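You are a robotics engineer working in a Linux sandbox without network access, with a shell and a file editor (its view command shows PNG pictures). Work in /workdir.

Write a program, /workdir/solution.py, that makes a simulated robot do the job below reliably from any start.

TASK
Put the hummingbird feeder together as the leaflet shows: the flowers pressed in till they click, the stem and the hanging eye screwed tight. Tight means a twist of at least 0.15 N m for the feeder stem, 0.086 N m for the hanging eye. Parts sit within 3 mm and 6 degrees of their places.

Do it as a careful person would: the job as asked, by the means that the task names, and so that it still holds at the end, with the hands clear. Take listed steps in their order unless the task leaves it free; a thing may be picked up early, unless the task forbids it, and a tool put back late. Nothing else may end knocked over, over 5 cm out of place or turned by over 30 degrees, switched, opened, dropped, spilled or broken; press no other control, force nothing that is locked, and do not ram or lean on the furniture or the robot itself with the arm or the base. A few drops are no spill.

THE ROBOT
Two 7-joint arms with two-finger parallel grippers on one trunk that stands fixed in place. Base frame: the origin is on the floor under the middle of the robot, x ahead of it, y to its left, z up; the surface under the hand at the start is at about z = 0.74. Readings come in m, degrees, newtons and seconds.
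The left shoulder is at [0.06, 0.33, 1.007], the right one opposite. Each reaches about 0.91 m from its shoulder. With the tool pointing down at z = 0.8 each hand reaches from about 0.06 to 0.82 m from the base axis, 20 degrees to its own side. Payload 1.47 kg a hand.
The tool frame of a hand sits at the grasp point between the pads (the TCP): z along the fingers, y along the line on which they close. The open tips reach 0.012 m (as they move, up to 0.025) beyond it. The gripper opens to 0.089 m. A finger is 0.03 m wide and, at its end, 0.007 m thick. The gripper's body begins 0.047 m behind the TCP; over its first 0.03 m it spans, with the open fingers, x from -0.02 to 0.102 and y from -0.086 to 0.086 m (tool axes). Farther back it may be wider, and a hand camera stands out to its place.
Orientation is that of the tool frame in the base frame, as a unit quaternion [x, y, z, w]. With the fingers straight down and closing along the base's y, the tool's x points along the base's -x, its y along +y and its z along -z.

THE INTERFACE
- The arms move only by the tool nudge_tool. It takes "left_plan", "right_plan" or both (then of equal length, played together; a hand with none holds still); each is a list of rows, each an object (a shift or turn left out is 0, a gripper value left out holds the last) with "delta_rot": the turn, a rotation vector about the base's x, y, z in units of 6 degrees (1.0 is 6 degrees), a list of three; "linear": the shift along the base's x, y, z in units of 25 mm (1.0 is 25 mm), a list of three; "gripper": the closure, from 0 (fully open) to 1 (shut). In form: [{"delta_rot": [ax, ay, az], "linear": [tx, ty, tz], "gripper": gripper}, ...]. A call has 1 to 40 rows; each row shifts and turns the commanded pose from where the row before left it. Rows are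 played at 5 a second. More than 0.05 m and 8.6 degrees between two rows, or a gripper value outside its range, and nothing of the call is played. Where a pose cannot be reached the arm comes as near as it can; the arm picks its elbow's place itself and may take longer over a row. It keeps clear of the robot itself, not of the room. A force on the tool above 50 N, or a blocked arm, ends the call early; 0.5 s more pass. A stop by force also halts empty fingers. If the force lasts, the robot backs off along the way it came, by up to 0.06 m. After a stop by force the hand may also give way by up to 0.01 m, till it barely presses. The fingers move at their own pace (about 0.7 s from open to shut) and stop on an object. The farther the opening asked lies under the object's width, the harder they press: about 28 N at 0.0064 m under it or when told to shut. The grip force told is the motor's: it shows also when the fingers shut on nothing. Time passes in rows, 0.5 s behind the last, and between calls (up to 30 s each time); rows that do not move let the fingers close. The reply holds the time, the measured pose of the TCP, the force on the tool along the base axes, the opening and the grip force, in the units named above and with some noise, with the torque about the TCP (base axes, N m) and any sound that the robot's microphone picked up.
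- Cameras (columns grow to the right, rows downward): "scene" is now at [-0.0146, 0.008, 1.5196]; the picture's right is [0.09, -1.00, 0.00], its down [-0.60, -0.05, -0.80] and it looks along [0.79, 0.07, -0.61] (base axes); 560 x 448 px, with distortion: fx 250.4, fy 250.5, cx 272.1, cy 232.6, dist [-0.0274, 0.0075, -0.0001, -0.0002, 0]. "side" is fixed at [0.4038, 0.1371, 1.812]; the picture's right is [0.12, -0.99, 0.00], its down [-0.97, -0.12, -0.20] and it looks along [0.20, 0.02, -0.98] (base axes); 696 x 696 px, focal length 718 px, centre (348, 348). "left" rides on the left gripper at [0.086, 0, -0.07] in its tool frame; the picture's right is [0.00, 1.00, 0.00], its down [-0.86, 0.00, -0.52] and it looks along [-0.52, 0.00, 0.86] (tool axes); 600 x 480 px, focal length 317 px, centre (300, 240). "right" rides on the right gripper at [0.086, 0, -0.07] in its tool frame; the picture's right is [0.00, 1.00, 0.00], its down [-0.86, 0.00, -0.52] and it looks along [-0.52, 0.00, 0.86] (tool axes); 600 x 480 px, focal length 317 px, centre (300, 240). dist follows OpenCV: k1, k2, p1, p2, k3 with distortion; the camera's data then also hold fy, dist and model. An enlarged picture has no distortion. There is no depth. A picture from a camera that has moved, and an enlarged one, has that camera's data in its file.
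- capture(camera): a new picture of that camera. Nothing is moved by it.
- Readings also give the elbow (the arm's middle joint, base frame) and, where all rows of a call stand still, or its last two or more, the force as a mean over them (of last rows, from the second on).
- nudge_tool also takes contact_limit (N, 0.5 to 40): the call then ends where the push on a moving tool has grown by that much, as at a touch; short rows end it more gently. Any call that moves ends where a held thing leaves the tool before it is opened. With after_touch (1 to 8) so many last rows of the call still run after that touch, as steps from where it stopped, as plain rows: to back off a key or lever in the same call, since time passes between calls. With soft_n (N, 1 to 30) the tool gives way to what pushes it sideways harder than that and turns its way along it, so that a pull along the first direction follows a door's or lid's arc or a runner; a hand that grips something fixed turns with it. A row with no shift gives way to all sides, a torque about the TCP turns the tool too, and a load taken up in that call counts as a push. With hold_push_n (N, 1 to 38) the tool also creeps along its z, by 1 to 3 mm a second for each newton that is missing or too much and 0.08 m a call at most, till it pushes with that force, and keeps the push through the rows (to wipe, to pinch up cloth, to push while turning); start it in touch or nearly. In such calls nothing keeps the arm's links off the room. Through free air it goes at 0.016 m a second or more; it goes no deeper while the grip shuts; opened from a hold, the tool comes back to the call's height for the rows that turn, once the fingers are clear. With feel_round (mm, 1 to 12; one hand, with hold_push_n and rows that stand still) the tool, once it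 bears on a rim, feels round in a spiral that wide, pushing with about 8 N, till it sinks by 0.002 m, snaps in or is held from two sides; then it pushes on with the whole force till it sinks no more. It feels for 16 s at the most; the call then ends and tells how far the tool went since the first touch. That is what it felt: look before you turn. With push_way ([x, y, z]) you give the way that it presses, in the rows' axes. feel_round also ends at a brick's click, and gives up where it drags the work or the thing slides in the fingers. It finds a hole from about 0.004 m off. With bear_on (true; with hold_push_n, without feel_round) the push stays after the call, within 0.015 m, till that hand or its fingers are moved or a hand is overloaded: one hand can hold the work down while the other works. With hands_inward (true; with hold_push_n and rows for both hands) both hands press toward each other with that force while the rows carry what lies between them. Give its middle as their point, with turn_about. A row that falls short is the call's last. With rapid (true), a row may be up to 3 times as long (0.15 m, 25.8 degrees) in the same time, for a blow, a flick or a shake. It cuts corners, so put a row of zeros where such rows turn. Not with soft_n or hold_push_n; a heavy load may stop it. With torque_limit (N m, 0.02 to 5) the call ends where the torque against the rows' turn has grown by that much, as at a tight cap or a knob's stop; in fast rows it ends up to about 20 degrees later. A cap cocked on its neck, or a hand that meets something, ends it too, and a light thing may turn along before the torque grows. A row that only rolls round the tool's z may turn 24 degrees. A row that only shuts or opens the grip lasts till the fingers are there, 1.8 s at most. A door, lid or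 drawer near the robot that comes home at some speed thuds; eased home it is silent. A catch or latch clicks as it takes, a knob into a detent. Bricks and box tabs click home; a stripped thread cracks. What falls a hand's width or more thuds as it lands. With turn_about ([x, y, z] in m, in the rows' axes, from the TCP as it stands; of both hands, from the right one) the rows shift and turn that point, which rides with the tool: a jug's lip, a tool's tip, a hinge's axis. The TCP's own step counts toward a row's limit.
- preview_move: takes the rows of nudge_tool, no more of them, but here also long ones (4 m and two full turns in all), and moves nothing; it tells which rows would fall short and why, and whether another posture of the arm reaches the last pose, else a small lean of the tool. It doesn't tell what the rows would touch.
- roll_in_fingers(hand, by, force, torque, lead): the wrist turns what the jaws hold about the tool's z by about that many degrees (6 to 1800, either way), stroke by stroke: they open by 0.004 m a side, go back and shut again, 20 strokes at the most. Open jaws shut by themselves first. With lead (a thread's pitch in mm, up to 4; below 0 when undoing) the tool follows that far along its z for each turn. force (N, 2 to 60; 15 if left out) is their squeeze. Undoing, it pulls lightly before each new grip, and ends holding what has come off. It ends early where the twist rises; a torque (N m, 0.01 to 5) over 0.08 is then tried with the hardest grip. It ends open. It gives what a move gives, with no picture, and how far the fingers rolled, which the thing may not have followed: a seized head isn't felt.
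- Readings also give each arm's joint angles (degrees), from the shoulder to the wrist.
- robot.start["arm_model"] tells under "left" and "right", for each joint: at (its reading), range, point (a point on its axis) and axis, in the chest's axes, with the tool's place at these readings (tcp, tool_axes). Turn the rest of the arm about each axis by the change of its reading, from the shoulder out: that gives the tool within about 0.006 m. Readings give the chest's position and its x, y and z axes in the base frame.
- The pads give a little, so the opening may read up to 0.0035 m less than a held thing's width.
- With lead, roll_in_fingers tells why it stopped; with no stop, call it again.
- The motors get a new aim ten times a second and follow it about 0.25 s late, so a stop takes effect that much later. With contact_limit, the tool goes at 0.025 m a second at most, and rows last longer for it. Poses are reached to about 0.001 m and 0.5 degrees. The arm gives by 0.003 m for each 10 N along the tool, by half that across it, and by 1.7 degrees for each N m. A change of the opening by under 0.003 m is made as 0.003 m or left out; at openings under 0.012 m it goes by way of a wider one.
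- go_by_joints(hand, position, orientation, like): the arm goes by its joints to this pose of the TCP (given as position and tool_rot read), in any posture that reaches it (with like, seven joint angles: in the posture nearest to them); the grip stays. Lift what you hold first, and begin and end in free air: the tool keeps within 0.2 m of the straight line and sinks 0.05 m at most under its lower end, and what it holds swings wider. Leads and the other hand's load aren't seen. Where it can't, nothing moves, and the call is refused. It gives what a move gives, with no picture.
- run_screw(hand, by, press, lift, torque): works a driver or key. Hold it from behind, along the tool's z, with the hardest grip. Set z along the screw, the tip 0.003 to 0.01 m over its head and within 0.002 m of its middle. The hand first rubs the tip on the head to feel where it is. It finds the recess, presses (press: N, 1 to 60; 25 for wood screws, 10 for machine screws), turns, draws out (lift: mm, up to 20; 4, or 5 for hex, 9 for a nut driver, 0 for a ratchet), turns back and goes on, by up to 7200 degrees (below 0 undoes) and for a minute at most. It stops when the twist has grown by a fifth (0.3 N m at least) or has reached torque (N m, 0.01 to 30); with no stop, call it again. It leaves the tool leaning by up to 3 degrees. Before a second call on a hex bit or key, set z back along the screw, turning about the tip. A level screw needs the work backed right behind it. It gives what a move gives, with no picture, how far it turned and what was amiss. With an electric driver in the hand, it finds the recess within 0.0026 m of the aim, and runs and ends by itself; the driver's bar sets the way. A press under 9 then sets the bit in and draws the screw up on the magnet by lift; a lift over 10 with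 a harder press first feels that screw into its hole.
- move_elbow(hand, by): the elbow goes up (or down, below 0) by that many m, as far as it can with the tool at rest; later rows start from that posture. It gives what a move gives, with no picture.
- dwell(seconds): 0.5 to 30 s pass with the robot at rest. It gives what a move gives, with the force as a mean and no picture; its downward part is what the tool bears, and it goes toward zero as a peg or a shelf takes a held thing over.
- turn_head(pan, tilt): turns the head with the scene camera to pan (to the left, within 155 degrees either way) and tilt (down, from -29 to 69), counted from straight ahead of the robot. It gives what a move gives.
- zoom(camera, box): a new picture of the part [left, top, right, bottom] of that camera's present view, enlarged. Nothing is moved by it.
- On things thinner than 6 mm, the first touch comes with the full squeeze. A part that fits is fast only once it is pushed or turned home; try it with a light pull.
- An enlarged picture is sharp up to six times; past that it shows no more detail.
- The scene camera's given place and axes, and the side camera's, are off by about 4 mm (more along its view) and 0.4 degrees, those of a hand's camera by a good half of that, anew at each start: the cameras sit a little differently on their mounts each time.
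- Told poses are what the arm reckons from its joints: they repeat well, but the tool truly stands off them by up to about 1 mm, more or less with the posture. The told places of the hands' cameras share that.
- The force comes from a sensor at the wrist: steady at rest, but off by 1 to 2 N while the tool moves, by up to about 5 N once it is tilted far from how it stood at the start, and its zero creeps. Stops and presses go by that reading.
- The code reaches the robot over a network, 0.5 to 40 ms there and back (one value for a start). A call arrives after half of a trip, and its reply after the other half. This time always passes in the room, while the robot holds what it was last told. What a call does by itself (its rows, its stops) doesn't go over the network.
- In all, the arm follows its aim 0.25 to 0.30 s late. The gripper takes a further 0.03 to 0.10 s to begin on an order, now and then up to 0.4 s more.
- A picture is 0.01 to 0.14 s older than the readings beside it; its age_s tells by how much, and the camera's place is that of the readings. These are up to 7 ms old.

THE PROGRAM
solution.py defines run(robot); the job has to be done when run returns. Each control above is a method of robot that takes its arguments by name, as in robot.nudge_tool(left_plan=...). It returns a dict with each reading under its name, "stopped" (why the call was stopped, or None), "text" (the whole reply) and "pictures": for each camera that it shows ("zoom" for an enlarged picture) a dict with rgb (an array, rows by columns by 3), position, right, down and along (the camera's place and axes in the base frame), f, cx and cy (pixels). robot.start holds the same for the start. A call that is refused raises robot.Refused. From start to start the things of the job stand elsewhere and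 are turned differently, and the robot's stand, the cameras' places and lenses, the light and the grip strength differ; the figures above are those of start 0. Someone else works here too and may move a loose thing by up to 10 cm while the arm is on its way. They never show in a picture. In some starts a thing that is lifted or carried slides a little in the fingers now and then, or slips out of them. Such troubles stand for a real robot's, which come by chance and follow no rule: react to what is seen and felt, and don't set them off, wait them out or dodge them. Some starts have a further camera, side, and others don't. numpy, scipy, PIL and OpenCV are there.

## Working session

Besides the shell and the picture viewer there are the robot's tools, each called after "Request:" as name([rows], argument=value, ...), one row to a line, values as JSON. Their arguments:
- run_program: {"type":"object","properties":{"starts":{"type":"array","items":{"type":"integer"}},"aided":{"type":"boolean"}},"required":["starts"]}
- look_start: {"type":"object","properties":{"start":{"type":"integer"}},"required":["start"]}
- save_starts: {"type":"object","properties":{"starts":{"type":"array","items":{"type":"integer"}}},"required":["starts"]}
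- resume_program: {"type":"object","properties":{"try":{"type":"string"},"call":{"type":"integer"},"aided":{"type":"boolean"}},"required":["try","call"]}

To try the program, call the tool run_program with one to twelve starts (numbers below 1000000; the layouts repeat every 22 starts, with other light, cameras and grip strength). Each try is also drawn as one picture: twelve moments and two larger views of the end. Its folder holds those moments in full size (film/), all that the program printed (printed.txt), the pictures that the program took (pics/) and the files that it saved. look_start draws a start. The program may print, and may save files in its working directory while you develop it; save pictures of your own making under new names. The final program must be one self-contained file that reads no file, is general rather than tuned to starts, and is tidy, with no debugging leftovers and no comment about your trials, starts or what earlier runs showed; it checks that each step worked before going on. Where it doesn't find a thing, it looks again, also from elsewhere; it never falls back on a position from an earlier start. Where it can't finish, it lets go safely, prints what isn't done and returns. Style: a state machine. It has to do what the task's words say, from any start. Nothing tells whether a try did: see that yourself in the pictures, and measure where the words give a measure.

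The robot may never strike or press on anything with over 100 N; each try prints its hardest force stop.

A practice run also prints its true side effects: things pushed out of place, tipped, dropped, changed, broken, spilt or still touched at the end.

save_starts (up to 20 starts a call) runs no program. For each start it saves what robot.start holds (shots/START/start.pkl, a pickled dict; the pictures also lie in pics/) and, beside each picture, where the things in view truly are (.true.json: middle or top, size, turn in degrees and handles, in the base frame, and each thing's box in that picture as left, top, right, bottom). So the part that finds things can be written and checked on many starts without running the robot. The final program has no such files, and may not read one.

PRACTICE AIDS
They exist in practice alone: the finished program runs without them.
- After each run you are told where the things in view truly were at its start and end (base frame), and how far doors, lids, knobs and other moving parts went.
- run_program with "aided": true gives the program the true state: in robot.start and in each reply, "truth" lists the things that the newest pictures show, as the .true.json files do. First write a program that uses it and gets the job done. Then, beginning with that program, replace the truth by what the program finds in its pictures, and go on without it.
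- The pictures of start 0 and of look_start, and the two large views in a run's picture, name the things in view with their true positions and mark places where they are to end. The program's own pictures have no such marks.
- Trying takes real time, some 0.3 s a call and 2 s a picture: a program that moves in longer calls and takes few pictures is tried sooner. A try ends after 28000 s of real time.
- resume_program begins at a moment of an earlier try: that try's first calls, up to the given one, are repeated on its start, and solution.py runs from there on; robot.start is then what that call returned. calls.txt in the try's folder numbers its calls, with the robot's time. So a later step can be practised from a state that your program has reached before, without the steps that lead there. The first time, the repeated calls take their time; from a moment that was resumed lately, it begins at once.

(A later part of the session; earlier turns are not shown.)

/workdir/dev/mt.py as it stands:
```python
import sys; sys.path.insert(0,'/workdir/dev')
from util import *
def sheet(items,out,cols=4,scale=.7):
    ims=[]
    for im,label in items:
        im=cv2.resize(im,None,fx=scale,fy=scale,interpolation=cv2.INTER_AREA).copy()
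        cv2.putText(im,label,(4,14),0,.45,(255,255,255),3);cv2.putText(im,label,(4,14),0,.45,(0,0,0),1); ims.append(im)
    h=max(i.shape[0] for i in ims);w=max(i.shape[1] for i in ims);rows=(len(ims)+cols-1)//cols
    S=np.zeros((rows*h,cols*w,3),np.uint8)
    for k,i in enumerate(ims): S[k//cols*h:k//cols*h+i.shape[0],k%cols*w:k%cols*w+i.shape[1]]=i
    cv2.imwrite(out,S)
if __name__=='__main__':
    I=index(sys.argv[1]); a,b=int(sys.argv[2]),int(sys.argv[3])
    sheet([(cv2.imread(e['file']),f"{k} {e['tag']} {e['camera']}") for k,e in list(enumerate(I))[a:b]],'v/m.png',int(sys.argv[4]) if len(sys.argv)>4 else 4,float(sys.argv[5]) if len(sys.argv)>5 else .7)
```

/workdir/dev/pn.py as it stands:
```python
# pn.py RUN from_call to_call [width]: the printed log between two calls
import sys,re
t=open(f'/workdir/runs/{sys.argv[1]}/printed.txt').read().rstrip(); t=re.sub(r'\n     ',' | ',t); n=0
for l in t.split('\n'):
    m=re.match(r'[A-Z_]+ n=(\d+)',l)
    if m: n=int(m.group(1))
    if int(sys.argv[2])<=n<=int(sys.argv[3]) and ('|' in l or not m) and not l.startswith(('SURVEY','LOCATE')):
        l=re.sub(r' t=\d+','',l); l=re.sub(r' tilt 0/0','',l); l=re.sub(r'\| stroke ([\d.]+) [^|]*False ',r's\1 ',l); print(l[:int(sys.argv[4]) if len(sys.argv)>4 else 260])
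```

Request:
run_program(starts=[22,23,28,30,32,33,35,36,54,55], aided=true)

```text
start 22: the program ran to its end; ended at 1444 s after 980 calls; force stops 0; side effects: none; picture: runs/040_start22/film.png
truly, at the start (base frame, m): feeder basin middle [0.663, 0.133, 0.778], turned -88.0 degrees; feeder cover middle [0.654, 0.436, 0.755], turned -80.0 degrees; ant moat middle [0.813, -0.096, 0.753], turned -86.0 degrees; moat seal middle [0.705, -0.142, 0.744], turned -108.0 degrees; feeder flower middle [0.565, -0.013, 0.757], turned -83.0 degrees; feeder flower middle [0.573, -0.077, 0.757], turned -83.0 degrees; feeder flower middle [0.58, -0.14, 0.757], turned -83.0 degrees; feeder flower middle [0.629, -0.006, 0.757], turned -83.0 degrees; feeder flower middle [0.636, -0.069, 0.757], turned -83.0 degrees; feeder flower middle [0.644, -0.133, 0.757], turned -83.0 degrees; feeder stem middle [0.804, 0.016, 0.791], turned -55.0 degrees; hanging eye middle [0.814, -0.166, 0.764], turned -123.0 degrees; flower block middle [0.605, -0.073, 0.749], turned -83.0 degrees
truly, at the end (base frame, m): feeder basin middle [0.663, 0.132, 0.778], turned -97.0 degrees; feeder cover middle [0.662, 0.131, 0.789], turned -112.0 degrees; ant moat middle [0.663, 0.132, 0.876], turned -78.0 degrees; moat seal middle [0.663, 0.132, 0.89], turned 13.0 degrees; feeder flower middle [0.717, 0.139, 0.785], turned -109.0 degrees; feeder flower middle [0.606, 0.123, 0.785], turned -128.0 degrees; feeder flower middle [0.641, 0.079, 0.785], turned -132.0 degrees; feeder flower middle [0.683, 0.183, 0.785], turned -52.0 degrees; feeder flower middle [0.628, 0.175, 0.785], turned -106.0 degrees; feeder flower middle [0.696, 0.087, 0.785], turned -73.0 degrees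; feeder stem middle [0.663, 0.132, 0.855], turned 14.0 degrees; hanging eye middle [0.663, 0.132, 0.918], turned -131.0 degrees

start 23: the program ran to its end; ended at 1324 s after 895 calls; force stops 0; side effects: none; picture: runs/040_start23/film.png
truly, at the start (base frame, m): feeder basin middle [0.651, 0.167, 0.778], turned -84.0 degrees; feeder cover middle [0.633, 0.433, 0.755], turned -81.0 degrees; ant moat middle [0.756, -0.095, 0.753], turned -93.0 degrees; moat seal middle [0.745, -0.177, 0.744], turned -88.0 degrees; feeder flower middle [0.603, 0.018, 0.757], turned -87.0 degrees; feeder flower middle [0.606, -0.046, 0.757], turned -87.0 degrees; feeder flower middle [0.609, -0.11, 0.757], turned -87.0 degrees; feeder flower middle [0.667, 0.021, 0.757], turned -87.0 degrees; feeder flower middle [0.67, -0.043, 0.757], turned -87.0 degrees; feeder flower middle [0.673, -0.107, 0.757], turned -87.0 degrees; feeder stem middle [0.795, -0.016, 0.791], turned -99.0 degrees; hanging eye middle [0.856, -0.172, 0.764], turned -86.0 degrees; flower block middle [0.638, -0.044, 0.749], turned -87.0 degrees
truly, at the end (base frame, m): feeder basin middle [0.645, 0.267, 0.778], turned -158.0 degrees; feeder cover middle [0.645, 0.268, 0.789], turned -148.0 degrees; ant moat middle [0.645, 0.268, 0.876], turned -66.0 degrees; moat seal middle [0.645, 0.267, 0.89], turned 30.0 degrees; feeder flower middle [0.647, 0.212, 0.785], turned -85.0 degrees; feeder flower middle [0.692, 0.298, 0.785], turned 145.0 degrees; feeder flower middle [0.695, 0.242, 0.785], turned -58.0 degrees; feeder flower middle [0.643, 0.324, 0.785], turned -104.0 degrees; feeder flower middle [0.597, 0.239, 0.785], turned 137.0 degrees; feeder flower middle [0.595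, 0.295, 0.785], turned 140.0 degrees; feeder stem middle [0.645, 0.267, 0.855], turned -68.0 degrees; hanging eye middle [0.645, 0.267, 0.918], turned 69.0 degrees

start 28: the program ran to its end; ended at 1563 s after 974 calls; force stops 0; side effects: hf eye on the floor; picture: runs/040_start28/film.png
truly, at the start (base frame, m): feeder basin middle [0.665, 0.165, 0.778], turned -84.0 degrees; feeder cover middle [0.736, 0.403, 0.755], turned -94.0 degrees; ant moat middle [0.767, -0.103, 0.753], turned -90.0 degrees; moat seal middle [0.655, -0.216, 0.744], turned -97.0 degrees; feeder flower middle [0.588, 0.015, 0.757], turned -98.0 degrees; feeder flower middle [0.58, -0.048, 0.757], turned -98.0 degrees; feeder flower middle [0.571, -0.111, 0.757], turned -98.0 degrees; feeder flower middle [0.652, 0.007, 0.757], turned -98.0 degrees; feeder flower middle [0.643, -0.057, 0.757], turned -98.0 degrees; feeder flower middle [0.634, -0.12, 0.757], turned -98.0 degrees; feeder stem middle [0.82, -0.004, 0.791], turned -89.0 degrees; hanging eye middle [0.763, -0.238, 0.764], turned -116.0 degrees; flower block middle [0.611, -0.052, 0.749], turned -98.0 degrees
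truly, at the end (base frame, m): feeder basin middle [0.682, 0.128, 0.778], turned -86.0 degrees; feeder cover middle [0.681, 0.128, 0.789], turned -121.0 degrees; ant moat middle [0.682, 0.127, 0.876], turned -32.0 degrees; moat seal middle [0.682, 0.127, 0.89], turned 46.0 degrees; feeder flower middle [0.71, 0.175, 0.785], turned 175.0 degrees; feeder flower middle [0.737, 0.126, 0.785], turned -63.0 degrees; feeder flower middle [0.707, 0.078, 0.785], turned -153.0 degrees; feeder flower middle [0.625, 0.129, 0.785], turned -50.0 degrees; feeder flower middle [0.652, 0.079, 0.785], turned -117.0 degrees; feeder flower middle [0.654, 0.176, 0.785], turned -88.0 degrees; feeder stem middle [0.682, 0.128, 0.855], turned 90.0 degrees; hanging eye middle [-0.5, 0.405, 0.008], turned -3.0 degrees

start 30: the program ran to its end; ended at 1410 s after 936 calls; force stops 0; side effects: none; picture: runs/040_start30/film.png
truly, at the start (base frame, m): feeder basin middle [0.662, 0.152, 0.778], turned -102.0 degrees; feeder cover middle [0.685, 0.409, 0.755], turned -104.0 degrees; ant moat middle [0.758, -0.085, 0.753], turned -124.0 degrees; moat seal middle [0.743, -0.176, 0.744], turned -111.0 degrees; feeder flower middle [0.605, -0.022, 0.757], turned -99.0 degrees; feeder flower middle [0.594, -0.085, 0.757], turned -99.0 degrees; feeder flower middle [0.584, -0.148, 0.757], turned -99.0 degrees; feeder flower middle [0.668, -0.032, 0.757], turned -99.0 degrees; feeder flower middle [0.658, -0.096, 0.757], turned -99.0 degrees; feeder flower middle [0.647, -0.159, 0.757], turned -99.0 degrees; feeder stem middle [0.82, 0.087, 0.791], turned -112.0 degrees; hanging eye middle [0.833, -0.167, 0.764], turned -57.0 degrees; flower block middle [0.626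, -0.09, 0.749], turned -99.0 degrees
truly, at the end (base frame, m): feeder basin middle [0.657, 0.285, 0.778], turned 167.0 degrees; feeder cover middle [0.657, 0.286, 0.789], turned -171.0 degrees; ant moat middle [0.658, 0.286, 0.876], turned -130.0 degrees; moat seal middle [0.656, 0.285, 0.89], turned -132.0 degrees; feeder flower middle [0.678, 0.338, 0.785], turned 170.0 degrees; feeder flower middle [0.693, 0.243, 0.785], turned 66.0 degrees; feeder flower middle [0.622, 0.33, 0.785], turned 103.0 degrees; feeder flower middle [0.637, 0.234, 0.785], turned -145.0 degrees; feeder flower middle [0.602, 0.278, 0.785], turned 141.0 degrees; feeder flower middle [0.713, 0.295, 0.785], turned -146.0 degrees; feeder stem middle [0.657, 0.285, 0.855], turned -3.0 degrees; hanging eye middle [0.657, 0.285, 0.918], turned 20.0 degrees

start 32: the program ran to its end; ended at 1988 s after 1368 calls; force stops 0; side effects: none; picture: runs/040_start32/film.png
truly, at the start (base frame, m): feeder basin middle [0.713, 0.169, 0.778], turned -90.0 degrees; feeder cover middle [0.705, 0.383, 0.755], turned -90.0 degrees; ant moat middle [0.816, -0.102, 0.753], turned -91.0 degrees; moat seal middle [0.745, -0.139, 0.744], turned -90.0 degrees; feeder flower middle [0.564, -0.017, 0.757], turned -64.0 degrees; feeder flower middle [0.593, -0.074, 0.757], turned -64.0 degrees; feeder flower middle [0.621, -0.132, 0.757], turned -64.0 degrees; feeder flower middle [0.622, 0.011, 0.757], turned -64.0 degrees; feeder flower middle [0.65, -0.046, 0.757], turned -64.0 degrees; feeder flower middle [0.679, -0.103, 0.757], turned -64.0 degrees; feeder stem middle [0.806, 0.05, 0.791], turned -65.0 degrees; hanging eye middle [0.796, -0.24, 0.764], turned -96.0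 degrees; flower block middle [0.621, -0.06, 0.749], turned -64.0 degrees
truly, at the end (base frame, m): feeder basin middle [0.654, 0.201, 0.778], turned -136.0 degrees; feeder cover middle [0.655, 0.202, 0.789], turned -173.0 degrees; ant moat middle [0.654, 0.202, 0.876], turned -72.0 degrees; moat seal middle [0.654, 0.202, 0.89], turned -90.0 degrees; feeder flower middle [0.71, 0.209, 0.785], turned -66.0 degrees; feeder flower middle [0.676, 0.253, 0.785], turned -90.0 degrees; feeder flower middle [0.633, 0.151, 0.785], turned 71.0 degrees; feeder flower middle [0.621, 0.247, 0.785], turned 154.0 degrees; feeder flower middle [0.599, 0.195, 0.785], turned -124.0 degrees; feeder flower middle [0.688, 0.157, 0.785], turned -40.0 degrees; feeder stem middle [0.654, 0.201, 0.855], turned -54.0 degrees; hanging eye middle [0.654, 0.201, 0.918], turned 57.0 degrees

start 33: the program ran to its end; ended at 1537 s after 1048 calls; force stops 0; side effects: none; picture: runs/040_start33/film.png
truly, at the start (base frame, m): feeder basin middle [0.68, 0.16, 0.778], turned -69.0 degrees; feeder cover middle [0.704, 0.42, 0.755], turned -105.0 degrees; ant moat middle [0.766, -0.086, 0.753], turned -92.0 degrees; moat seal middle [0.67, -0.222, 0.744], turned -117.0 degrees; feeder flower middle [0.557, -0.03, 0.757], turned -74.0 degrees; feeder flower middle [0.574, -0.092, 0.757], turned -74.0 degrees; feeder flower middle [0.592, -0.153, 0.757], turned -74.0 degrees; feeder flower middle [0.619, -0.013, 0.757], turned -74.0 degrees; feeder flower middle [0.636, -0.074, 0.757], turned -74.0 degrees; feeder flower middle [0.653, -0.136, 0.757], turned -74.0 degrees; feeder stem middle [0.832, 0.014, 0.791], turned -63.0 degrees; hanging eye middle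 [0.834, -0.058, 0.764], turned -72.0 degrees; flower block middle [0.605, -0.083, 0.749], turned -74.0 degrees
truly, at the end (base frame, m): feeder basin middle [0.649, 0.246, 0.778], turned 143.0 degrees; feeder cover middle [0.65, 0.246, 0.789], turned 83.0 degrees; ant moat middle [0.65, 0.247, 0.876], turned -102.0 degrees; moat seal middle [0.649, 0.247, 0.89], turned 159.0 degrees; feeder flower middle [0.701, 0.268, 0.785], turned 156.0 degrees; feeder flower middle [0.642, 0.191, 0.785], turned -154.0 degrees; feeder flower middle [0.606, 0.281, 0.785], turned 71.0 degrees; feeder flower middle [0.598, 0.225, 0.785], turned 153.0 degrees; feeder flower middle [0.657, 0.302, 0.785], turned 47.0 degrees; feeder flower middle [0.694, 0.212, 0.785], turned -75.0 degrees; feeder stem middle [0.649, 0.246, 0.855], turned -114.0 degrees; hanging eye middle [0.649, 0.246, 0.918], turned 38.0 degrees

start 35: the program ran to its end; ended at 1262 s after 855 calls; force stops 0; side effects: none; picture: runs/040_start35/film.png
truly, at the start (base frame, m): feeder basin middle [0.66, 0.169, 0.778], turned -90.0 degrees; feeder cover middle [0.667, 0.421, 0.755], turned -95.0 degrees; ant moat middle [0.757, -0.037, 0.753], turned -75.0 degrees; moat seal middle [0.747, -0.149, 0.744], turned -89.0 degrees; feeder flower middle [0.611, -0.022, 0.757], turned -109.0 degrees; feeder flower middle [0.59, -0.083, 0.757], turned -109.0 degrees; feeder flower middle [0.57, -0.143, 0.757], turned -109.0 degrees; feeder flower middle [0.671, -0.043, 0.757], turned -109.0 degrees; feeder flower middle [0.651, -0.103, 0.757], turned -109.0 degrees; feeder flower middle [0.63, -0.164, 0.757], turned -109.0 degrees; feeder stem middle [0.746, 0.048, 0.791], turned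 -101.0 degrees; hanging eye middle [0.827, -0.23, 0.764], turned -63.0 degrees; flower block middle [0.621, -0.093, 0.749], turned -109.0 degrees
truly, at the end (base frame, m): feeder basin middle [0.65, 0.179, 0.778], turned -177.0 degrees; feeder cover middle [0.649, 0.18, 0.789], turned 146.0 degrees; ant moat middle [0.65, 0.179, 0.876], turned -160.0 degrees; moat seal middle [0.649, 0.18, 0.89], turned 11.0 degrees; feeder flower middle [0.645, 0.124, 0.785], turned 164.0 degrees; feeder flower middle [0.653, 0.236, 0.785], turned -174.0 degrees; feeder flower middle [0.7, 0.204, 0.785], turned -172.0 degrees; feeder flower middle [0.603, 0.212, 0.785], turned 146.0 degrees; feeder flower middle [0.695, 0.149, 0.785], turned 64.0 degrees; feeder flower middle [0.599, 0.156, 0.785], turned 171.0 degrees; feeder stem middle [0.65, 0.179, 0.855], turned -59.0 degrees; hanging eye middle [0.65, 0.179, 0.918], turned 58.0 degrees

start 36: the program ran to its end; ended at 1794 s after 1196 calls; force stops 0; side effects: none; picture: runs/040_start36/film.png
truly, at the start (base frame, m): feeder basin middle [0.646, 0.142, 0.778], turned -73.0 degrees; feeder cover middle [0.659, 0.409, 0.755], turned -103.0 degrees; ant moat middle [0.802, -0.086, 0.753], turned -85.0 degrees; moat seal middle [0.751, -0.205, 0.744], turned -126.0 degrees; feeder flower middle [0.609, -0.044, 0.757], turned -107.0 degrees; feeder flower middle [0.591, -0.105, 0.757], turned -107.0 degrees; feeder flower middle [0.573, -0.167, 0.757], turned -107.0 degrees; feeder flower middle [0.67, -0.062, 0.757], turned -107.0 degrees; feeder flower middle [0.652, -0.123, 0.757], turned -107.0 degrees; feeder flower middle [0.634, -0.185, 0.757], turned -107.0 degrees; feeder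 stem middle [0.802, -0.002, 0.791], turned -59.0 degrees; hanging eye middle [0.817, -0.183, 0.764], turned -74.0 degrees; flower block middle [0.621, -0.114, 0.749], turned -107.0 degrees
truly, at the end (base frame, m): feeder basin middle [0.58, 0.064, 0.778], turned 132.0 degrees; feeder cover middle [0.581, 0.064, 0.789], turned 75.0 degrees; ant moat middle [0.581, 0.065, 0.876], turned -125.0 degrees; moat seal middle [0.581, 0.065, 0.89], turned -28.0 degrees; feeder flower middle [0.527, 0.049, 0.785], turned 114.0 degrees; feeder flower middle [0.635, 0.079, 0.785], turned 118.0 degrees; feeder flower middle [0.595, 0.118, 0.785], turned 163.0 degrees; feeder flower middle [0.567, 0.01, 0.785], turned 87.0 degrees; feeder flower middle [0.541, 0.103, 0.785], turned 129.0 degrees; feeder flower middle [0.621, 0.025, 0.785], turned 81.0 degrees; feeder stem middle [0.58, 0.064, 0.855], turned -7.0 degrees; hanging eye middle [0.58, 0.064, 0.918], turned -150.0 degrees; flower block middle [0.622, -0.115, 0.749], turned -106.0 degrees

start 54: the program ran to its end; ended at 1181 s after 807 calls; force stops 0; side effects: none; picture: runs/040_start54/film.png
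truly, at the start (base frame, m): feeder basin middle [0.713, 0.169, 0.778], turned -90.0 degrees; feeder cover middle [0.705, 0.383, 0.755], turned -90.0 degrees; ant moat middle [0.816, -0.102, 0.753], turned -91.0 degrees; moat seal middle [0.745, -0.139, 0.744], turned -90.0 degrees; feeder flower middle [0.564, -0.017, 0.757], turned -64.0 degrees; feeder flower middle [0.593, -0.074, 0.757], turned -64.0 degrees; feeder flower middle [0.621, -0.132, 0.757], turned -64.0 degrees; feeder flower middle [0.622, 0.011, 0.757], turned -64.0 degrees; feeder flower middle [0.65, -0.046, 0.757], turned -64.0 degrees; feeder flower middle [0.679, -0.103, 0.757], turned -64.0 degrees; feeder stem middle [0.806, 0.05, 0.791], turned -65.0 degrees; hanging eye middle [0.796, -0.24, 0.764], turned -96.0 degrees; flower block middle [0.621, -0.06, 0.749], turned -64.0 degrees
truly, at the end (base frame, m): feeder basin middle [0.654, 0.2, 0.778], turned -110.0 degrees; feeder cover middle [0.653, 0.201, 0.789], turned -132.0 degrees; ant moat middle [0.654, 0.2, 0.876], turned -71.0 degrees; moat seal middle [0.654, 0.2, 0.89], turned -95.0 degrees; feeder flower middle [0.708, 0.189, 0.785], turned -76.0 degrees; feeder flower middle [0.691, 0.242, 0.785], turned -129.0 degrees; feeder flower middle [0.67, 0.147, 0.785], turned -44.0 degrees; feeder flower middle [0.599, 0.213, 0.785], turned -60.0 degrees; feeder flower middle [0.615, 0.159, 0.785], turned -129.0 degrees; feeder flower middle [0.636, 0.254, 0.785], turned -118.0 degrees; feeder stem middle [0.654, 0.2, 0.855], turned -29.0 degrees; hanging eye middle [0.654, 0.2, 0.918], turned 63.0 degrees

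start 55: the program ran to its end; ended at 1198 s after 845 calls; force stops 0; side effects: none; picture: runs/040_start55/film.png
truly, at the start (base frame, m): feeder basin middle [0.68, 0.16, 0.778], turned -69.0 degrees; feeder cover middle [0.704, 0.42, 0.755], turned -105.0 degrees; ant moat middle [0.766, -0.086, 0.753], turned -92.0 degrees; moat seal middle [0.67, -0.222, 0.744], turned -117.0 degrees; feeder flower middle [0.557, -0.03, 0.757], turned -74.0 degrees; feeder flower middle [0.574, -0.092, 0.757], turned -74.0 degrees; feeder flower middle [0.592, -0.153, 0.757], turned -74.0 degrees; feeder flower middle [0.619, -0.013, 0.757], turned -74.0 degrees; feeder flower middle [0.636, -0.074, 0.757], turned -74.0 degrees; feeder flower middle [0.653, -0.136, 0.757], turned -74.0 degrees; feeder stem middle [0.832, 0.014, 0.791], turned -63.0 degrees; hanging eye middle [0.834, -0.058, 0.764], turned -72.0 degrees; flower block middle [0.605, -0.083, 0.749], turned -74.0 degrees
truly, at the end (base frame, m): feeder basin middle [0.649, 0.11, 0.778], turned -98.0 degrees; feeder cover middle [0.65, 0.11, 0.789], turned -123.0 degrees; ant moat middle [0.65, 0.11, 0.876], turned 63.0 degrees; moat seal middle [0.65, 0.11, 0.89], turned -71.0 degrees; feeder flower middle [0.625, 0.16, 0.785], turned -87.0 degrees; feeder flower middle [0.595, 0.113, 0.785], turned -15.0 degrees; feeder flower middle [0.62, 0.063, 0.785], turned -115.0 degrees; feeder flower middle [0.676, 0.06, 0.785], turned -18.0 degrees; feeder flower middle [0.681, 0.157, 0.785], turned 54.0 degrees; feeder flower middle [0.706, 0.107, 0.785], turned -6.0 degrees; feeder stem middle [0.649, 0.11, 0.855], turned -10.0 degrees; hanging eye middle [0.649, 0.11, 0.918],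 turned 32.0 degrees
```

```bash
cd /workdir && python dev/sb.py 040
```

```text
== 040_start22
 n0-160 l0>seat DROP:cover [.658 .305 .776 14] l0>seat !APPROACH:_cover_not_as_seen@48 s.09:23/14 SEARCH@62 l0>seat !APPROACH:_cover_not_as_seen@71 s.80:14/14 s.32:17/14 SEARCH@95 l0>seat !APPROACH:_cover_not_as_seen@98 l0>seat !APPROACH:_cover_not_as_seen@115 s.80:14/14 s.81:14/14 l12>seat => ok
 n160-230 l0>seat DROP:flower [.601 -.017 .767 50] s.66:50/50 r-12>seat => ok
 n230-309 l0>seat DROP:flower [.576 -.040 .769 0] l0>seat !APPROACH:_flower_not_as_seen@268 s.76:0/0 r0>seat => ok
 n366-530 l0>seat DROP:flower [.601 -.017 .769 180] l0>seat !APPROACH:_flower_not_as_seen@400 s.57:179/180 r-60>90 !GRIP:_fingers_did_not_shut_flower@428 s.54:179/180 l60>90 s.87:90/90 l32>49 s.78:50/50 l44>seat => ok
 n563-689 l24>0 DROP:stem [.791 .055 .791 0] l16>0 l0>seat => ok
 n726-834 r4>0 DROP:seal [.756 -.168 .749 90] r4>0 !APPROACH:_seal_not_as_seen@764 s.53:91/90 r32>55 s.67:1/0 l-4>seat => ok
 n834-975 r16>0 r20>0 DROP:eye [.768 -.111 .764 0] r12>0 l0>seat => ok
   The feeder is assembled.
== 040_start23
 n0-117 l0>seat DROP:cover [.640 .355 .771 10] l0>seat !APPROACH:_cover_not_as_seen@47 s.24:18/10 SEARCH@61 l0>seat !APPROACH:_cover_not_as_seen@70 s.80:11/10 s.81:11/10 l8>seat => ok
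 n148-212 l0>seat DROP:flower [.610 .083 .751 180] s.68:174/180 l0>seat => ok
 n579-636 l28>seat DROP:moat [.806 -.112 .753 0] r36>seat => ok
 n636-693 r0>0 DROP:seal [.577 -.149 .744 0] l0>seat => ok
 n693-890 r24>0 DROP:eye [.780 .031 .748 104] l20>0 !APPROACH:_hanging_eye_not_as_seen@734 s.74:103/104 l28>104 !GRIP:_left_hand_fell_short_of_its_@757 s.74:78/79 l28>0 l0>seat => ok
   The feeder is assembled.
== 040_start28
 n0-71 l0>seat DROP:cover [.735 .402 .755 0] l0>seat => ok
 n71-139 l0>seat DROP:flower [.646 .123 .797 180] s.48:162/180 l0>seat => ok
 n139-204 s.45:162/180 l0>seat DROP:flower [.646 .121 .797 180 .612 .101 .796 49] s.59:49/49 l36>seat => ok
 n204-332 s.53:180/180 l64>90 s.83:89/90 l28>49 s.65:50/50 l48>seat DROP:flower !SURVEY:_found_no_way_there;_nothin@292 s.81:49/49 l-20>seat => ok
 n421-605 l28>0 DROP:stem [.850 .191 .752 90] s.76:89/90 l28>90 s.78:90/90 l44>0 l0>seat => ok
 n605-657 r20>seat DROP:moat [.782 -.025 .753 0] r20>seat => ok
 n657-744 r0>0 DROP:seal [.619 -.223 .744 180] r0>0 l0>seat => ok
 n744-972 r0>0 l0>seat DROP:eye [-.500 .405 .008 104] SEARCH@802 SEARCH@804 SEARCH@808 SEARCH@811 SEARCH@813 SEARCH@816 SEARCH@819 !SEARCH:_hanging_eye_nowhere_be_see@819 SEARCH@827 SEARCH@829 SEARCH@832 s.17:81/104 SEARCH@839 SEARCH@841 SEARCH@844 SEARCH@847 !SEARCH:_hanging_eye_nowhere_be_see@847 SEARCH@855 SEARCH@857 SEARCH@860 SEARCH@863 SEARCH@865 SEARCH@868 SEARCH@871 !SEARCH:_hanging_eye_nowhere_be_see@871 SEARCH@879 SEARCH@881 SEARCH@884 s.52:68/10 ... SEARCH@931 !SEARCH:_hanging_eye_nowhere_be_see@931 SEARCH@940 SEARCH@942 SEARCH@945 SEARCH@948 SEARCH@950 SEARCH@953 SEARCH@956 !SEARCH:_hanging_eye_nowhere_be_see@956 SEARCH@964 SEARCH@966 SEARCH@969 => Not done: hanging eye
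== 040_start30
 n0-113 l0>seat DROP:cover [.675 .264 .780 16] l0>0 !APPROACH:_left_hand_fell_short_of_@40 l0>0 !APPROACH:_cover_not_as_seen@49 s.82:18/18 l16>0 l0>seat => ok
 n113-175 l0>seat DROP:flower [.688 .108 .795 49] s.68:49/49 l40>seat => ok
 n175-234 l0>seat DROP:flower [.560 .127 .749 49] s.76:49/49 l0>seat => ok
 n402-589 l24>0 l0>seat DROP:stem [.782 .107 .752 90] s.84:89/90 l12>90 s.81:90/90 l40>0 l0>seat => ok
 n589-720 l28>seat DROP:moat [.757 -.080 .766 82] l28>seat !APPROACH:_ant_moat_not_as_seen@625 s.35:91/82 SEARCH@645 l28>seat !APPROACH:_ant_moat_not_as_seen@649 s.69:82/82 r24>55 s.95:0/0 l0>seat => ok
 n720-808 r0>0 DROP:seal [.678 -.028 .762 0] s.68:1/0 r0>0 l0>seat => ok
 n808-931 r20>0 DROP:eye [.722 .005 .764 0] r8>0 l0>seat => ok
   The feeder is assembled.
== 040_start32
 n0-104 l0>seat DROP:cover [.709 .300 .778 16] l0>0 !APPROACH:_cover_not_as_seen@44 s.50:16/16 l-16>0 l0>seat => ok
 n104-282 DRAW@109 l0>seat DROP:flower [.631 .061 .758 132] s.83:133/132 l-36>49 !GRIP:_fingers_did_not_shut_flower@164 s.59:180/180 l64>90 s.83:90/90 l8>49 s.75:50/50 l28>seat => ok
 n282-377 l0>seat DROP:flower [.611 .051 .749 49] s.96:49/49 l0>49 s.80:50/50 l12>seat => ok
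 n377-465 l0>seat DROP:flower [.617 -.031 .767 49] l0>seat !APPROACH:_flower_not_as_seen@410 s.98:0/0 r8>seat => ok
 n465-587 l0>seat !APPROACH:_flower_not_as_seen@471 s.66:89/90 r8>49 DROP:flower [.623 .008 .767 53] l0>seat !APPROACH:_flower_not_as_seen@518 s.82:53/53 l-40>seat !GRIP:_fingers_did_not_shut_flower@541 s.68:54/53 l16>seat => ok
 n587-711 l4>seat DROP:flower [.655 -.079 .769 180] l4>seat !APPROACH:_flower_not_as_seen@617 s.63:180/180 r64>90 s.85:90/90 l12>49 s.75:50/50 l28>seat => ok
 n742-949 l20>0 !SLIP@750 l24>0 DROP:stem [.791 .051 .791 0] l20>0 l0>seat => ok
 n949-1009 r24>seat DROP:moat [.826 -.098 .753 0] r24>seat => ok
 n1009-1177 r0>0 l0>seat DROP:seal [.576 -.123 .744 180] s.57:122/180 NUDGE@1073 !NUDGE:_there_no_way_take_seal@1073 s.48:2/180 r-16>0 !APPROACH:_seal_not_as_seen@1086 s.31:41/180 SEARCH@1105 l4>0 !APPROACH:_seal_not_as_seen@1109 r60>0 l0>seat => ok
 n1177-1363 r8>0 DROP:eye [.809 -.267 .748 104] r12>0 !APPROACH:_hanging_eye_not_as_seen@1208 s.69:103/104 r36>104 s.81:104/104 l44>14 s.88:0/0 l0>seat => ok
   The feeder is assembled.
== 040_start33
 n0-65 l0>seat DROP:cover [.704 .421 .755 0] l0>seat => ok
 n126-212 l0>seat DROP:flower [.612 -.023 .767 53] l0>seat !APPROACH:_flower_not_as_seen@160 s.90:52/53 l-32>seat => ok
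 n212-274 l0>seat DROP:flower [.671 .046 .751 180] s.38:141/180 s.27:131/180 l4>seat => ok
 n274-451 s.64:180/180 l12>seat DROP:flower [.671 .046 .751 180 .637 -.074 .769 180] s.42:13/180 s.25:99/0 l4>seat !APPROACH:_flower_not_as_seen@323 s.65:180/180 s.59:180/180 l64>90 s.86:90/90 s.59:179/180 r-12>49 s.76:50/50 s.16:38/50 s.56:179/180 l28>seat => ok
 n564-712 l32>0 DROP:stem [.802 .026 .791 0] l24>0 l0>seat => ok
 n744-852 r0>0 DROP:seal [.642 -.194 .744 0] r0>0 !APPROACH:_seal_not_as_seen@782 s.83:1/0 r-12>0 l0>seat => ok
 n852-1043 r28>0 DROP:eye [.730 .073 .748 104] s.80:104/104 l0>104 s.78:104/104 l44>14 s.74:0/0 l0>seat => ok
   The feeder is assembled.
== 040_start35
 n0-68 l0>seat DROP:cover [.667 .423 .755 0] l0>seat => ok
 n68-120 l0>seat DROP:flower [] s.88:0/0 l0>seat => ok
 n153-241 l0>seat DROP:flower [.541 .012 .755 90] s.82:89/90 l12>49 s.72:50/50 l32>seat => ok
 n269-333 l8>seat DROP:flower [.851 .103 .750 49] !STUDY:_no_hand_can_look_at_that_pl@298 s.72:50/49 l36>seat => ok
 n369-487 l8>0 DROP:stem [.695 .047 .791 0] l0>seat => ok
 n487-622 l16>seat DROP:moat [.711 .006 .753 180] l8>seat !APPROACH:_ant_moat_not_as_seen@520 s.57:128/180 DRAW@539 s.53:127/180 NUDGE@561 s.65:180/180 l-20>99 l0>seat => ok
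 n622-706 r0>0 DROP:seal [.652 -.060 .762 0] s.79:3/0 r0>0 l0>seat => ok
 n706-849 r16>0 DROP:eye [.797 -.199 .764 0] r8>0 l0>seat => ok
   The feeder is assembled.
== 040_start36
 n223-450 r24>0 l0>seat DROP:stem [.581 -.007 .752 90] s.80:90/90 DRAW@281 s.82:90/90 NUDGE@303 s.79:89/90 l32>0 l4>0 l0>seat => ok
 n450-730 l36>seat DROP:moat [.842 -.039 .753 0] l44>seat !AIM:_place_for_ant_moat_not_where_@501 l44>seat !AIM:_place_for_ant_moat_not_where_@534 l44>seat !AIM:_place_for_ant_moat_not_where_@568 l44>seat !AIM:_place_for_ant_moat_not_where_@598 l44>seat !AIM:_place_for_ant_moat_not_where_@629 r36>0 l0>seat !SLIP@693 l0>seat => ok
 n730-829 r0>0 DROP:seal [.686 -.046 .762 0] r16>0 !APPROACH:_seal_not_as_seen@763 s.54:3/0 r0>0 l0>seat => ok
 n829-1190 r16>0 DROP:eye [.710 -.043 .752 87] r4>0 !APPROACH:_hanging_eye_not_as_seen@863 s.74:86/87 NUDGE@882 s.59:102/104 r-32>14 s.72:1/0 l0>seat !AIM:_hanging_eye_does_not_go_@1108 !SET_DOWN:_stopped_row_7_(left_hand@1108 s.02:28/0 SEARCH@1128 s.74:1/0 l0>seat => ok
   The feeder is assembled.
== 040_start54
 n0-65 l0>seat DROP:cover [.704 .383 .755 0] l0>seat => ok
 n111-229 l0>seat DROP:flower [.593 .081 .751 180] s.65:180/180 l64>90 s.78:89/90 l12>49 s.68:50/50 l32>seat => ok
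 n342-470 l20>0 DROP:stem !SET_DOWN:_left_hand_fell_short_of_@362 [.814 .048 .791 0] l24>0 l0>seat => ok
 n500-556 r0>0 DROP:seal [.566 -.152 .744 0] l0>seat => ok
 n556-802 r8>0 DROP:eye [.639 -.216 .748 104] r0>0 !APPROACH:_hanging_eye_not_as_seen@597 s.81:103/104 r-40>14 !GRIP:_right_hand_fell_short_of_its@620 s.79:104/104 r-44>14 !GRIP:_fingers_did_not_shut_hanging@652 s.76:103/104 r-32>14 !GRIP:_right_hand_fell_short_of_its@678 s.82:104/104 r-36>14 s.73:1/0 l0>seat => ok
   The feeder is assembled.
== 040_start55
 n0-93 !LOCATE:_basin's_post_not_where_@7 l0>seat DROP:cover [.682 .288 .771 11] l0>seat !APPROACH:_cover_not_as_seen@47 s.76:11/11 s.85:11/11 l8>seat => ok
 n196-342 l0>seat DROP:flower [.597 -.022 .769 180] l0>seat !APPROACH:_flower_not_as_seen@234 s.59:179/180 l60>90 s.78:90/90 l32>49 s.74:50/50 l36>seat => ok
 n516-607 r12>seat DROP:moat [.744 .028 .766 82] s.38:91/82 SEARCH@550 s.82:82/82 l12>55 s.97:0/0 l0>seat => ok
 n607-687 r0>0 DROP:seal [.634 -.202 .744 0] r0>0 l0>seat => ok
 n687-840 r28>0 DROP:eye [.812 -.026 .764 0] r24>0 l0>seat => ok
   The feeder is assembled.
```

```bash
cd /workdir && python dev/pn.py 040_start36 480 502 150 | head -30; echo ......; python dev/pn.py 040_start36 985 1130 150 | cut -c1-150 | awk '!/down/ || (c++%8==0)' | head -60
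```

```text
CHOOSE n=483 | move ant moat left <[0.8361 -0.0343 0.7791] y-25 l44> <[0.6773 0.2910 0.9021] y-4 l44> True 0.000
APPROACH n=484 | look [1.32 -2.28 0.00] 0.858 vs[-0.6 0.5 -0.0]
GRIP n=487 | gap 0.056 [27.80] [-0.10 0.30 -0.30] | gripped [-24.33 0.22 31.72] 0.803 vs[-0.7 0.3 -0.0] | bias [0.26 -0.00 -0.23]
AIM n=501 | held [-0.12 -0.34 -0.12] 0.692 | held is vs[-1.0 0.4 0.0] | target [0.000 0.000 0.000] 0.000
Setback in AIM: the place for the ant moat is not where it was
......
AIM n=985 | held [-0.13 -0.09 -0.00] 0.913 | held is vs[0.7 2.3 4.1] | target [-1.69 1.28 0.00] 0.362
INSERT n=988 | down [0.000 0.000 0.000] 11.9 [-0.50 -0.60 0.40] True None | down [0.000 0.000 0.000] 11.4 [-0.20 -1.70 0.50] True None | down [1.50 0.
Setback in AIM: the hanging eye does not go in
Setback in SET_DOWN: stopped in row 7 (left hand): the force on the tool changed by as much as was asked; the commanded pose now lies on the row's lin
STUDY n=1124 | study [0.7646 0.0819 0.7520] 0.020 ([0.6922 0.0270 0.7316] 28.3 -10.5 vs[121.3 -39.1 -170.7 tilt 28/0])
SEARCH n=1128 | stock 0 1.000 ([0.5841 0.0677 0.9100])
STUDY n=1130 | study [0.5841 0.0677 0.9100] 0.748 ([0.5804 0.0648 0.8991] 0.502 51.0 vs[0.4 0.8 2.0 tilt 1/0])
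```

```bash
cd /workdir && cat dev/fv.py dev/dv.py | head -100; python dev/pn.py 040_start36 940 1110 420 | tail -12
```

```text
from dv import *
# fv.py run maxq [cols scale] or run n1,n2
X=Fits('runs/'+sys.argv[1]); a=sys.argv[2]
F=[f for f in X.F if (f['q']<float(a) if '.' in a else str(f['n'][0]) in a.split(','))][:12]
sheet([X.show(f) for f in F],'v/m.png',int(sys.argv[3]) if len(sys.argv)>3 else 3,float(sys.argv[4]) if len(sys.argv)>4 else .8)
import sys; sys.path.insert(0,'/workdir/dev')
from mt import *
for m in ('base0','shapes','vision','world','motion','plan'): exec(compile(open(f'/workdir/dev/{m}.py').read(),f'dev/{m}.py','exec'))
np.set_printoptions(precision=2,suppress=True,linewidth=200)
def tool(e,p):
    A=np.c_[p['right'],p['down'],p['along']]
    s,c=np.sin(np.radians(CAMT)),np.cos(np.radians(CAMT))
    T=A@np.array([[0,1,0],[-c,0,-s],[-s,0,c]])
    return np.array(e['rd'][e['camera']+'_position']),T
CAMT=31.15
def draw(P,parts,others=(),im=None,k=1,gamma=1):
    if im is None:
        im=cv2.resize(P.rgb[...,::-1],None,fx=k,fy=k,interpolation=cv2.INTER_CUBIC); im=(255*(im/255.)**gamma).astype(np.uint8)
    for part in parts:
        X,n,o=P.edges(part,[q for q in list(parts)+list(others) if q is not part])
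        for u,oo in zip((P.project(X)+.5)*k-.5,o): cv2.circle(im,tuple(np.round(u*8).astype(int)),6,(255,255,0) if oo else (255,0,255),-1,cv2.LINE_AA,3)
    return im
def rect(P,origin,a,b,ar,br,res=12,grid=5,gamma=.6):
    "plane origin + s*a (right) + t*b (up), ranges in mm"
    s=np.arange(ar[0],ar[1],1/res);t=np.arange(br[1],br[0],-1/res)
    X=origin+s[None,:,None]*MM*np.array(a)+t[:,None,None]*MM*np.array(b)
    im=cv2.remap(P.rgb[...,::-1].copy(),P.project(X).astype(np.float32),None,cv2.INTER_CUBIC); im=(255*(im/255.)**gamma).astype(np.uint8); o=im.copy()
    for g in range(-300,300,grid):
        x=int(round((g-ar[0])*res));y=int(round((br[1]-g)*res))
        cv2.line(o,(x,0),(x,9999),(255,255,255),1);cv2.line(o,(0,y),(9999,y),(255,255,255),1)
        cv2.putText(im,str(g),(x-8,28),0,.35,(255,0,0),1);cv2.putText(im,str(g),(0,y+4),0,.35,(255,0,0),1)
    return cv2.addWeighted(im,.75,o,.25,0)
from scipy.spatial import cKDTree
def residuals(P,part,others,span=0):
    X,n,o=P.edges(part,others); u=P.project(X); step=max(span*P.scale(part.at)/24,.5,P.focal/2000)
    S=P.evidence(part.shape.tint,u,n,o,step); pull=S**2*np.exp(-.5*(TAPS/3)**2)+1e-12
    f=pull@TAPS/pull.sum(1)
    for _ in range(2):
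        pull=S**2*np.exp(-.5*((TAPS-f[:,None])/2)**2)+1e-12; f=pull@TAPS/pull.sum(1)
    w=pull.max(1)/(pull.max(1)+.01)/(1+(f/2.5)**2)**2
    return X,n,f,w,step
def tune(build,x,cases,rounds=6,sig=1.,span=0):
    "cases: dict(P,part,slack,others,arg)"
    x=np.array(x,float); x0=x.copy(); sig=np.broadcast_to(sig,x.shape)
    for it in range(rounds):
        H=np.diag(1/sig**2)*10; g=-H@(x-x0); qs=[]; cache={}
        for c in cases:
            key=c.get('arg')
            if key not in cache: cache[key]=(build(x,key),[build(x+1e-4*e,key) for e in np.eye(len(x))])
            sh,ds=cache[key]; P=c['P']
            part,q=align([P],replace(c['part'],shape=sh),c['slack'],c.get('others',()),c.get('search',.006)); c['fit']=part; c['q']=q; qs.append(q)
            X,n,f,w,step=residuals(P,part,c.get('others',()),span if it<rounds-2 else 0)
            if len(X)<8: continue
            idx=cKDTree(sh.points).query((X-part.at)@part.axes)[1]; u=P.project(X)
            A=np.array([np.sum((P.project(X+(d.points[idx]-sh.points[idx])@part.axes.T*1e3)-u)*n,1)*10/step if len(d.points)==len(sh.points) else 0*f for d in ds]).T
            mv=[MM*a+0*X for a in np.eye(3)]+[np.radians(1)*np.cross(a,X-X.mean(0)) for a in np.eye(3)]
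            B=np.array([np.sum((P.project(X+m/10)-u)*n,1)*10/step for m in mv]).T
            w=w*min(1,60/len(w))/2; sl=np.maximum(c['slack'],1e-4)
            K=np.linalg.inv((B.T*w)@B+np.diag(1/sl**2)); AB=(A.T*w)@B
            H+=(A.T*w)@A-AB@K@AB.T; g+=(A.T*w)@f-AB@K@((B.T*w)@f)
        x=x+np.linalg.solve(H,g); print(it,'q %.2f'%np.mean(qs),x)
    print('sd',np.sqrt(np.diag(np.linalg.inv(H))))
    return x
class RArm(Arm):
    def __init__(s,e): s.side=e['camera']; s.readings=e['rd']
def cal(I,side):
    "camera offset from the first finger picture of that side"
    e=next(e for e in I if e['camera']==side); a=RArm(e); P=Picture(load(e['file'])); f=a.fingers; ray=unit(f.middle-P.eye)
    seen,q=align_best([P],[f.moved(ray*MM*k) for k in (0,-4,4)],(4,4,4,0,0,0))
    return (f.at-seen.at)@f.axes,q
def pic(I,k,off=None):
    e=I[k]; a=RArm(e)
    if off is None: off=cal(I,e['camera'])[0]
    return Picture(load(e['file']),a.pose.axes@off),a
def true_of(e,name):
    return [t for t in e['truth'] if t['name'].endswith(name)]
def undescribe(d):
    S={k.name:k.shape for k in STEPS}; S.update(BOWL=BOWL,CONE=CONE,POST=POST,HOLE=HOLE,ROD=ROD)
    return Part(S[d[0]] if isinstance(d[0],str) else Shape(d[0][0],*d[0][1]),d[1],d[2])
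class Fits:
    def __init__(s,d):
        s.d=d; s.I={e['n']:e for e in index(d)}; best={}
        for f in pickle.load(open(d+'/fits.pkl','rb')):
            f['name']=f['part'][0] if isinstance(f['part'][0],str) else 'fingers' if len(f['part'][0][1])==4 else 'seal*'
            k=(f['n'][0],f['name'],f['by'],tuple(f['slack']))
            if k not in best or f['q']>best[k]['q']: best[k]=f
        s.F=list(best.values())
    def case(s,f):
        P=Picture(load(s.I[f['n'][0]]['file'])); P.eye=f['eye'][0]
        return dict(P=P,part=undescribe(f['part']),out=undescribe(f['out']),slack=f['slack'],others=[undescribe(o) for o in f['others']],search=f['search'],e=s.I[f['n'][0]],f=f)
    def show(s,f):
        c=s.case(f); return draw(c['P'],[c['out']],c['others'],gamma=.7),f"{s.d[-9:]} n{f['n'][0]} {f['by']} {f['name']} {f['q']:.2f}"
AIM n=944 | held [0.12 0.25 0.00] 0.875 | held is vs[0.8 3.1 4.7 tilt 0/1] | target [0.16 0.02 0.00] 0.741
INSERT n=947 | down [0.000 0.000 0.000] 11.9 [0.00 2.00 0.60] True None | down [0.000 0.000 0.000] 11.9 [-0.50 1.50 0.50] True None | down [1.50 0.00 0.00] 12.9 [0.2000 -0.2000 0.9000] True None | down [1.50 0.00 0.00] 12.9 [-0.20 0.20 0.70] True None | down [0.75 1.30 0.00] 4.3 [0.40 1.50 0.60] True None | down [0.75 1.30 0.00] 4.0 [0.10 1.30 0.90] True None | down [-0.75 1.30 0.00] 4.1 [0.50 1.60 0.90] True None | 
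AIM n=985 | held [-0.13 -0.09 -0.00] 0.913 | held is vs[0.7 2.3 4.1] | target [-1.69 1.28 0.00] 0.362
INSERT n=988 | down [0.000 0.000 0.000] 11.9 [-0.50 -0.60 0.40] True None | down [0.000 0.000 0.000] 11.4 [-0.20 -1.70 0.50] True None | down [1.50 0.00 0.00] 12.3 [-0.50 0.40 0.00] True None | down [1.50 0.00 0.00] 12.1 [-0.50 -0.20 -0.10] True None | down [0.75 1.30 0.00] 13.0 [0.0000 0.4000 0.9000] True None | down [0.75 1.30 0.00] 13.0 [0.0000 0.3000 1.0000] True None | down [-0.75 1.30 0.00] 12.8 [0.00 0.50 0.30
Setback in AIM: the hanging eye does not go in
Setback in SET_DOWN: stopped in row 7 (left hand): the force on the tool changed by as much as was asked; the commanded pose now lies on the row's line, as far along as the tool got
```

```bash
cd /workdir && python dev/pn.py 040_start36 905 948 260 | cut -c1-260; python dev/pn.py 040_start36 1128 1200 300 | tail -9 | cut -c1-300;  python dev/fv.py 040_start36 934,939,944,501,534,985 3 0.7
```

```text
SET_DOWN n=908 | set down [0.31 -0.29 -2.12]
STUDY n=918 | study [0.5750 0.0700 0.7654] 0.723 ([0.5815 0.0643 0.7422] 0.673 33.9 vs[0.5 0.3 2.1 tilt 1/0])
CHOOSE n=922 | move hanging eye left <[0.5818 0.0645 0.7880] y44 l0> <[0.6814 0.2904 0.9397] y86 l1> True 0.000
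APPROACH n=923 | look [-0.082 -0.047 -0.000] 0.947 vs[0.4 0.2 2.1 tilt 1/0]
GRIP n=926 | gap 0.006 [27.10] [0.30 0.00 0.30] | gripped [-0.09 0.29 45.55] 0.841 vs[0.8 0.0 2.1 tilt 1/0] | bias [-0.36 0.00 0.39]
AIM n=935 | held [0.87 0.06 0.00] 0.906 | held is vs[1.3 2.3 3.7 tilt 0/1] | target [-0.72 -0.17 0.00] 0.690
INSERT n=938 | down [0.000 0.000 0.000] 11.8 [-0.10 0.90 0.00] True None | down [0.000 0.000 0.000] 11.4 [-0.20 0.70 0.60] True None
AIM n=944 | held [0.12 0.25 0.00] 0.875 | held is vs[0.8 3.1 4.7 tilt 0/1] | target [0.16 0.02 0.00] 0.741
INSERT n=947 | down [0.000 0.000 0.000] 11.9 [0.00 2.00 0.60] True None | down [0.000 0.000 0.000] 11.9 [-0.50 1.50 0.50] True None | down [1.50 0.00 0.00] 12.9 [0.2000 -0.2000 0.9000] True None | down [1.50 0.00 0.00] 12.9 [-0.20 0.20 0.70] True None | down [
SEARCH n=1128 | stock 0 1.000 ([0.5841 0.0677 0.9100])
STUDY n=1130 | study [0.5841 0.0677 0.9100] 0.748 ([0.5804 0.0648 0.8991] 0.502 51.0 vs[0.4 0.8 2.0 tilt 1/0])
CHOOSE n=1134 | move hanging eye left <[0.5806 0.0650 0.9444] y42 l0> <[0.5810 0.0641 0.9392] y63 l0> True 0.000
APPROACH n=1135 | look [0.17 0.14 -0.00] 0.772 vs[0.6 1.0 2.0 tilt 1/0]
GRIP n=1138 | gap 0.006 [27.50] [-0.60 0.90 0.50] | gripped [0.14 0.20 44.89] 0.793 vs[0.8 1.2 2.0] | bias [-2.50 0.05 2.96]
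SCREW n=1142 | axis [0.27 -0.14 -1.75] -0.041 -0.107 s159.1 s339.0 s519.2 s699.0 s879.2 s1059.2 | stroke 1085.7 [0.5808 0.0644 0.9392] 0.006 [-0.70 -0.40 1.40] [-0.070 0.010 -0.060] True | twists (0.000 0.110 0.140) [-2.60 0.20 15.20]
CHECK n=1190 | feeder [0.5816 0.0639 0.7400] 17.6 vs[1.6 -0.1 -0.0] | check [-0.61 0.56 1.94] 0.731
The feeder is assembled.
```

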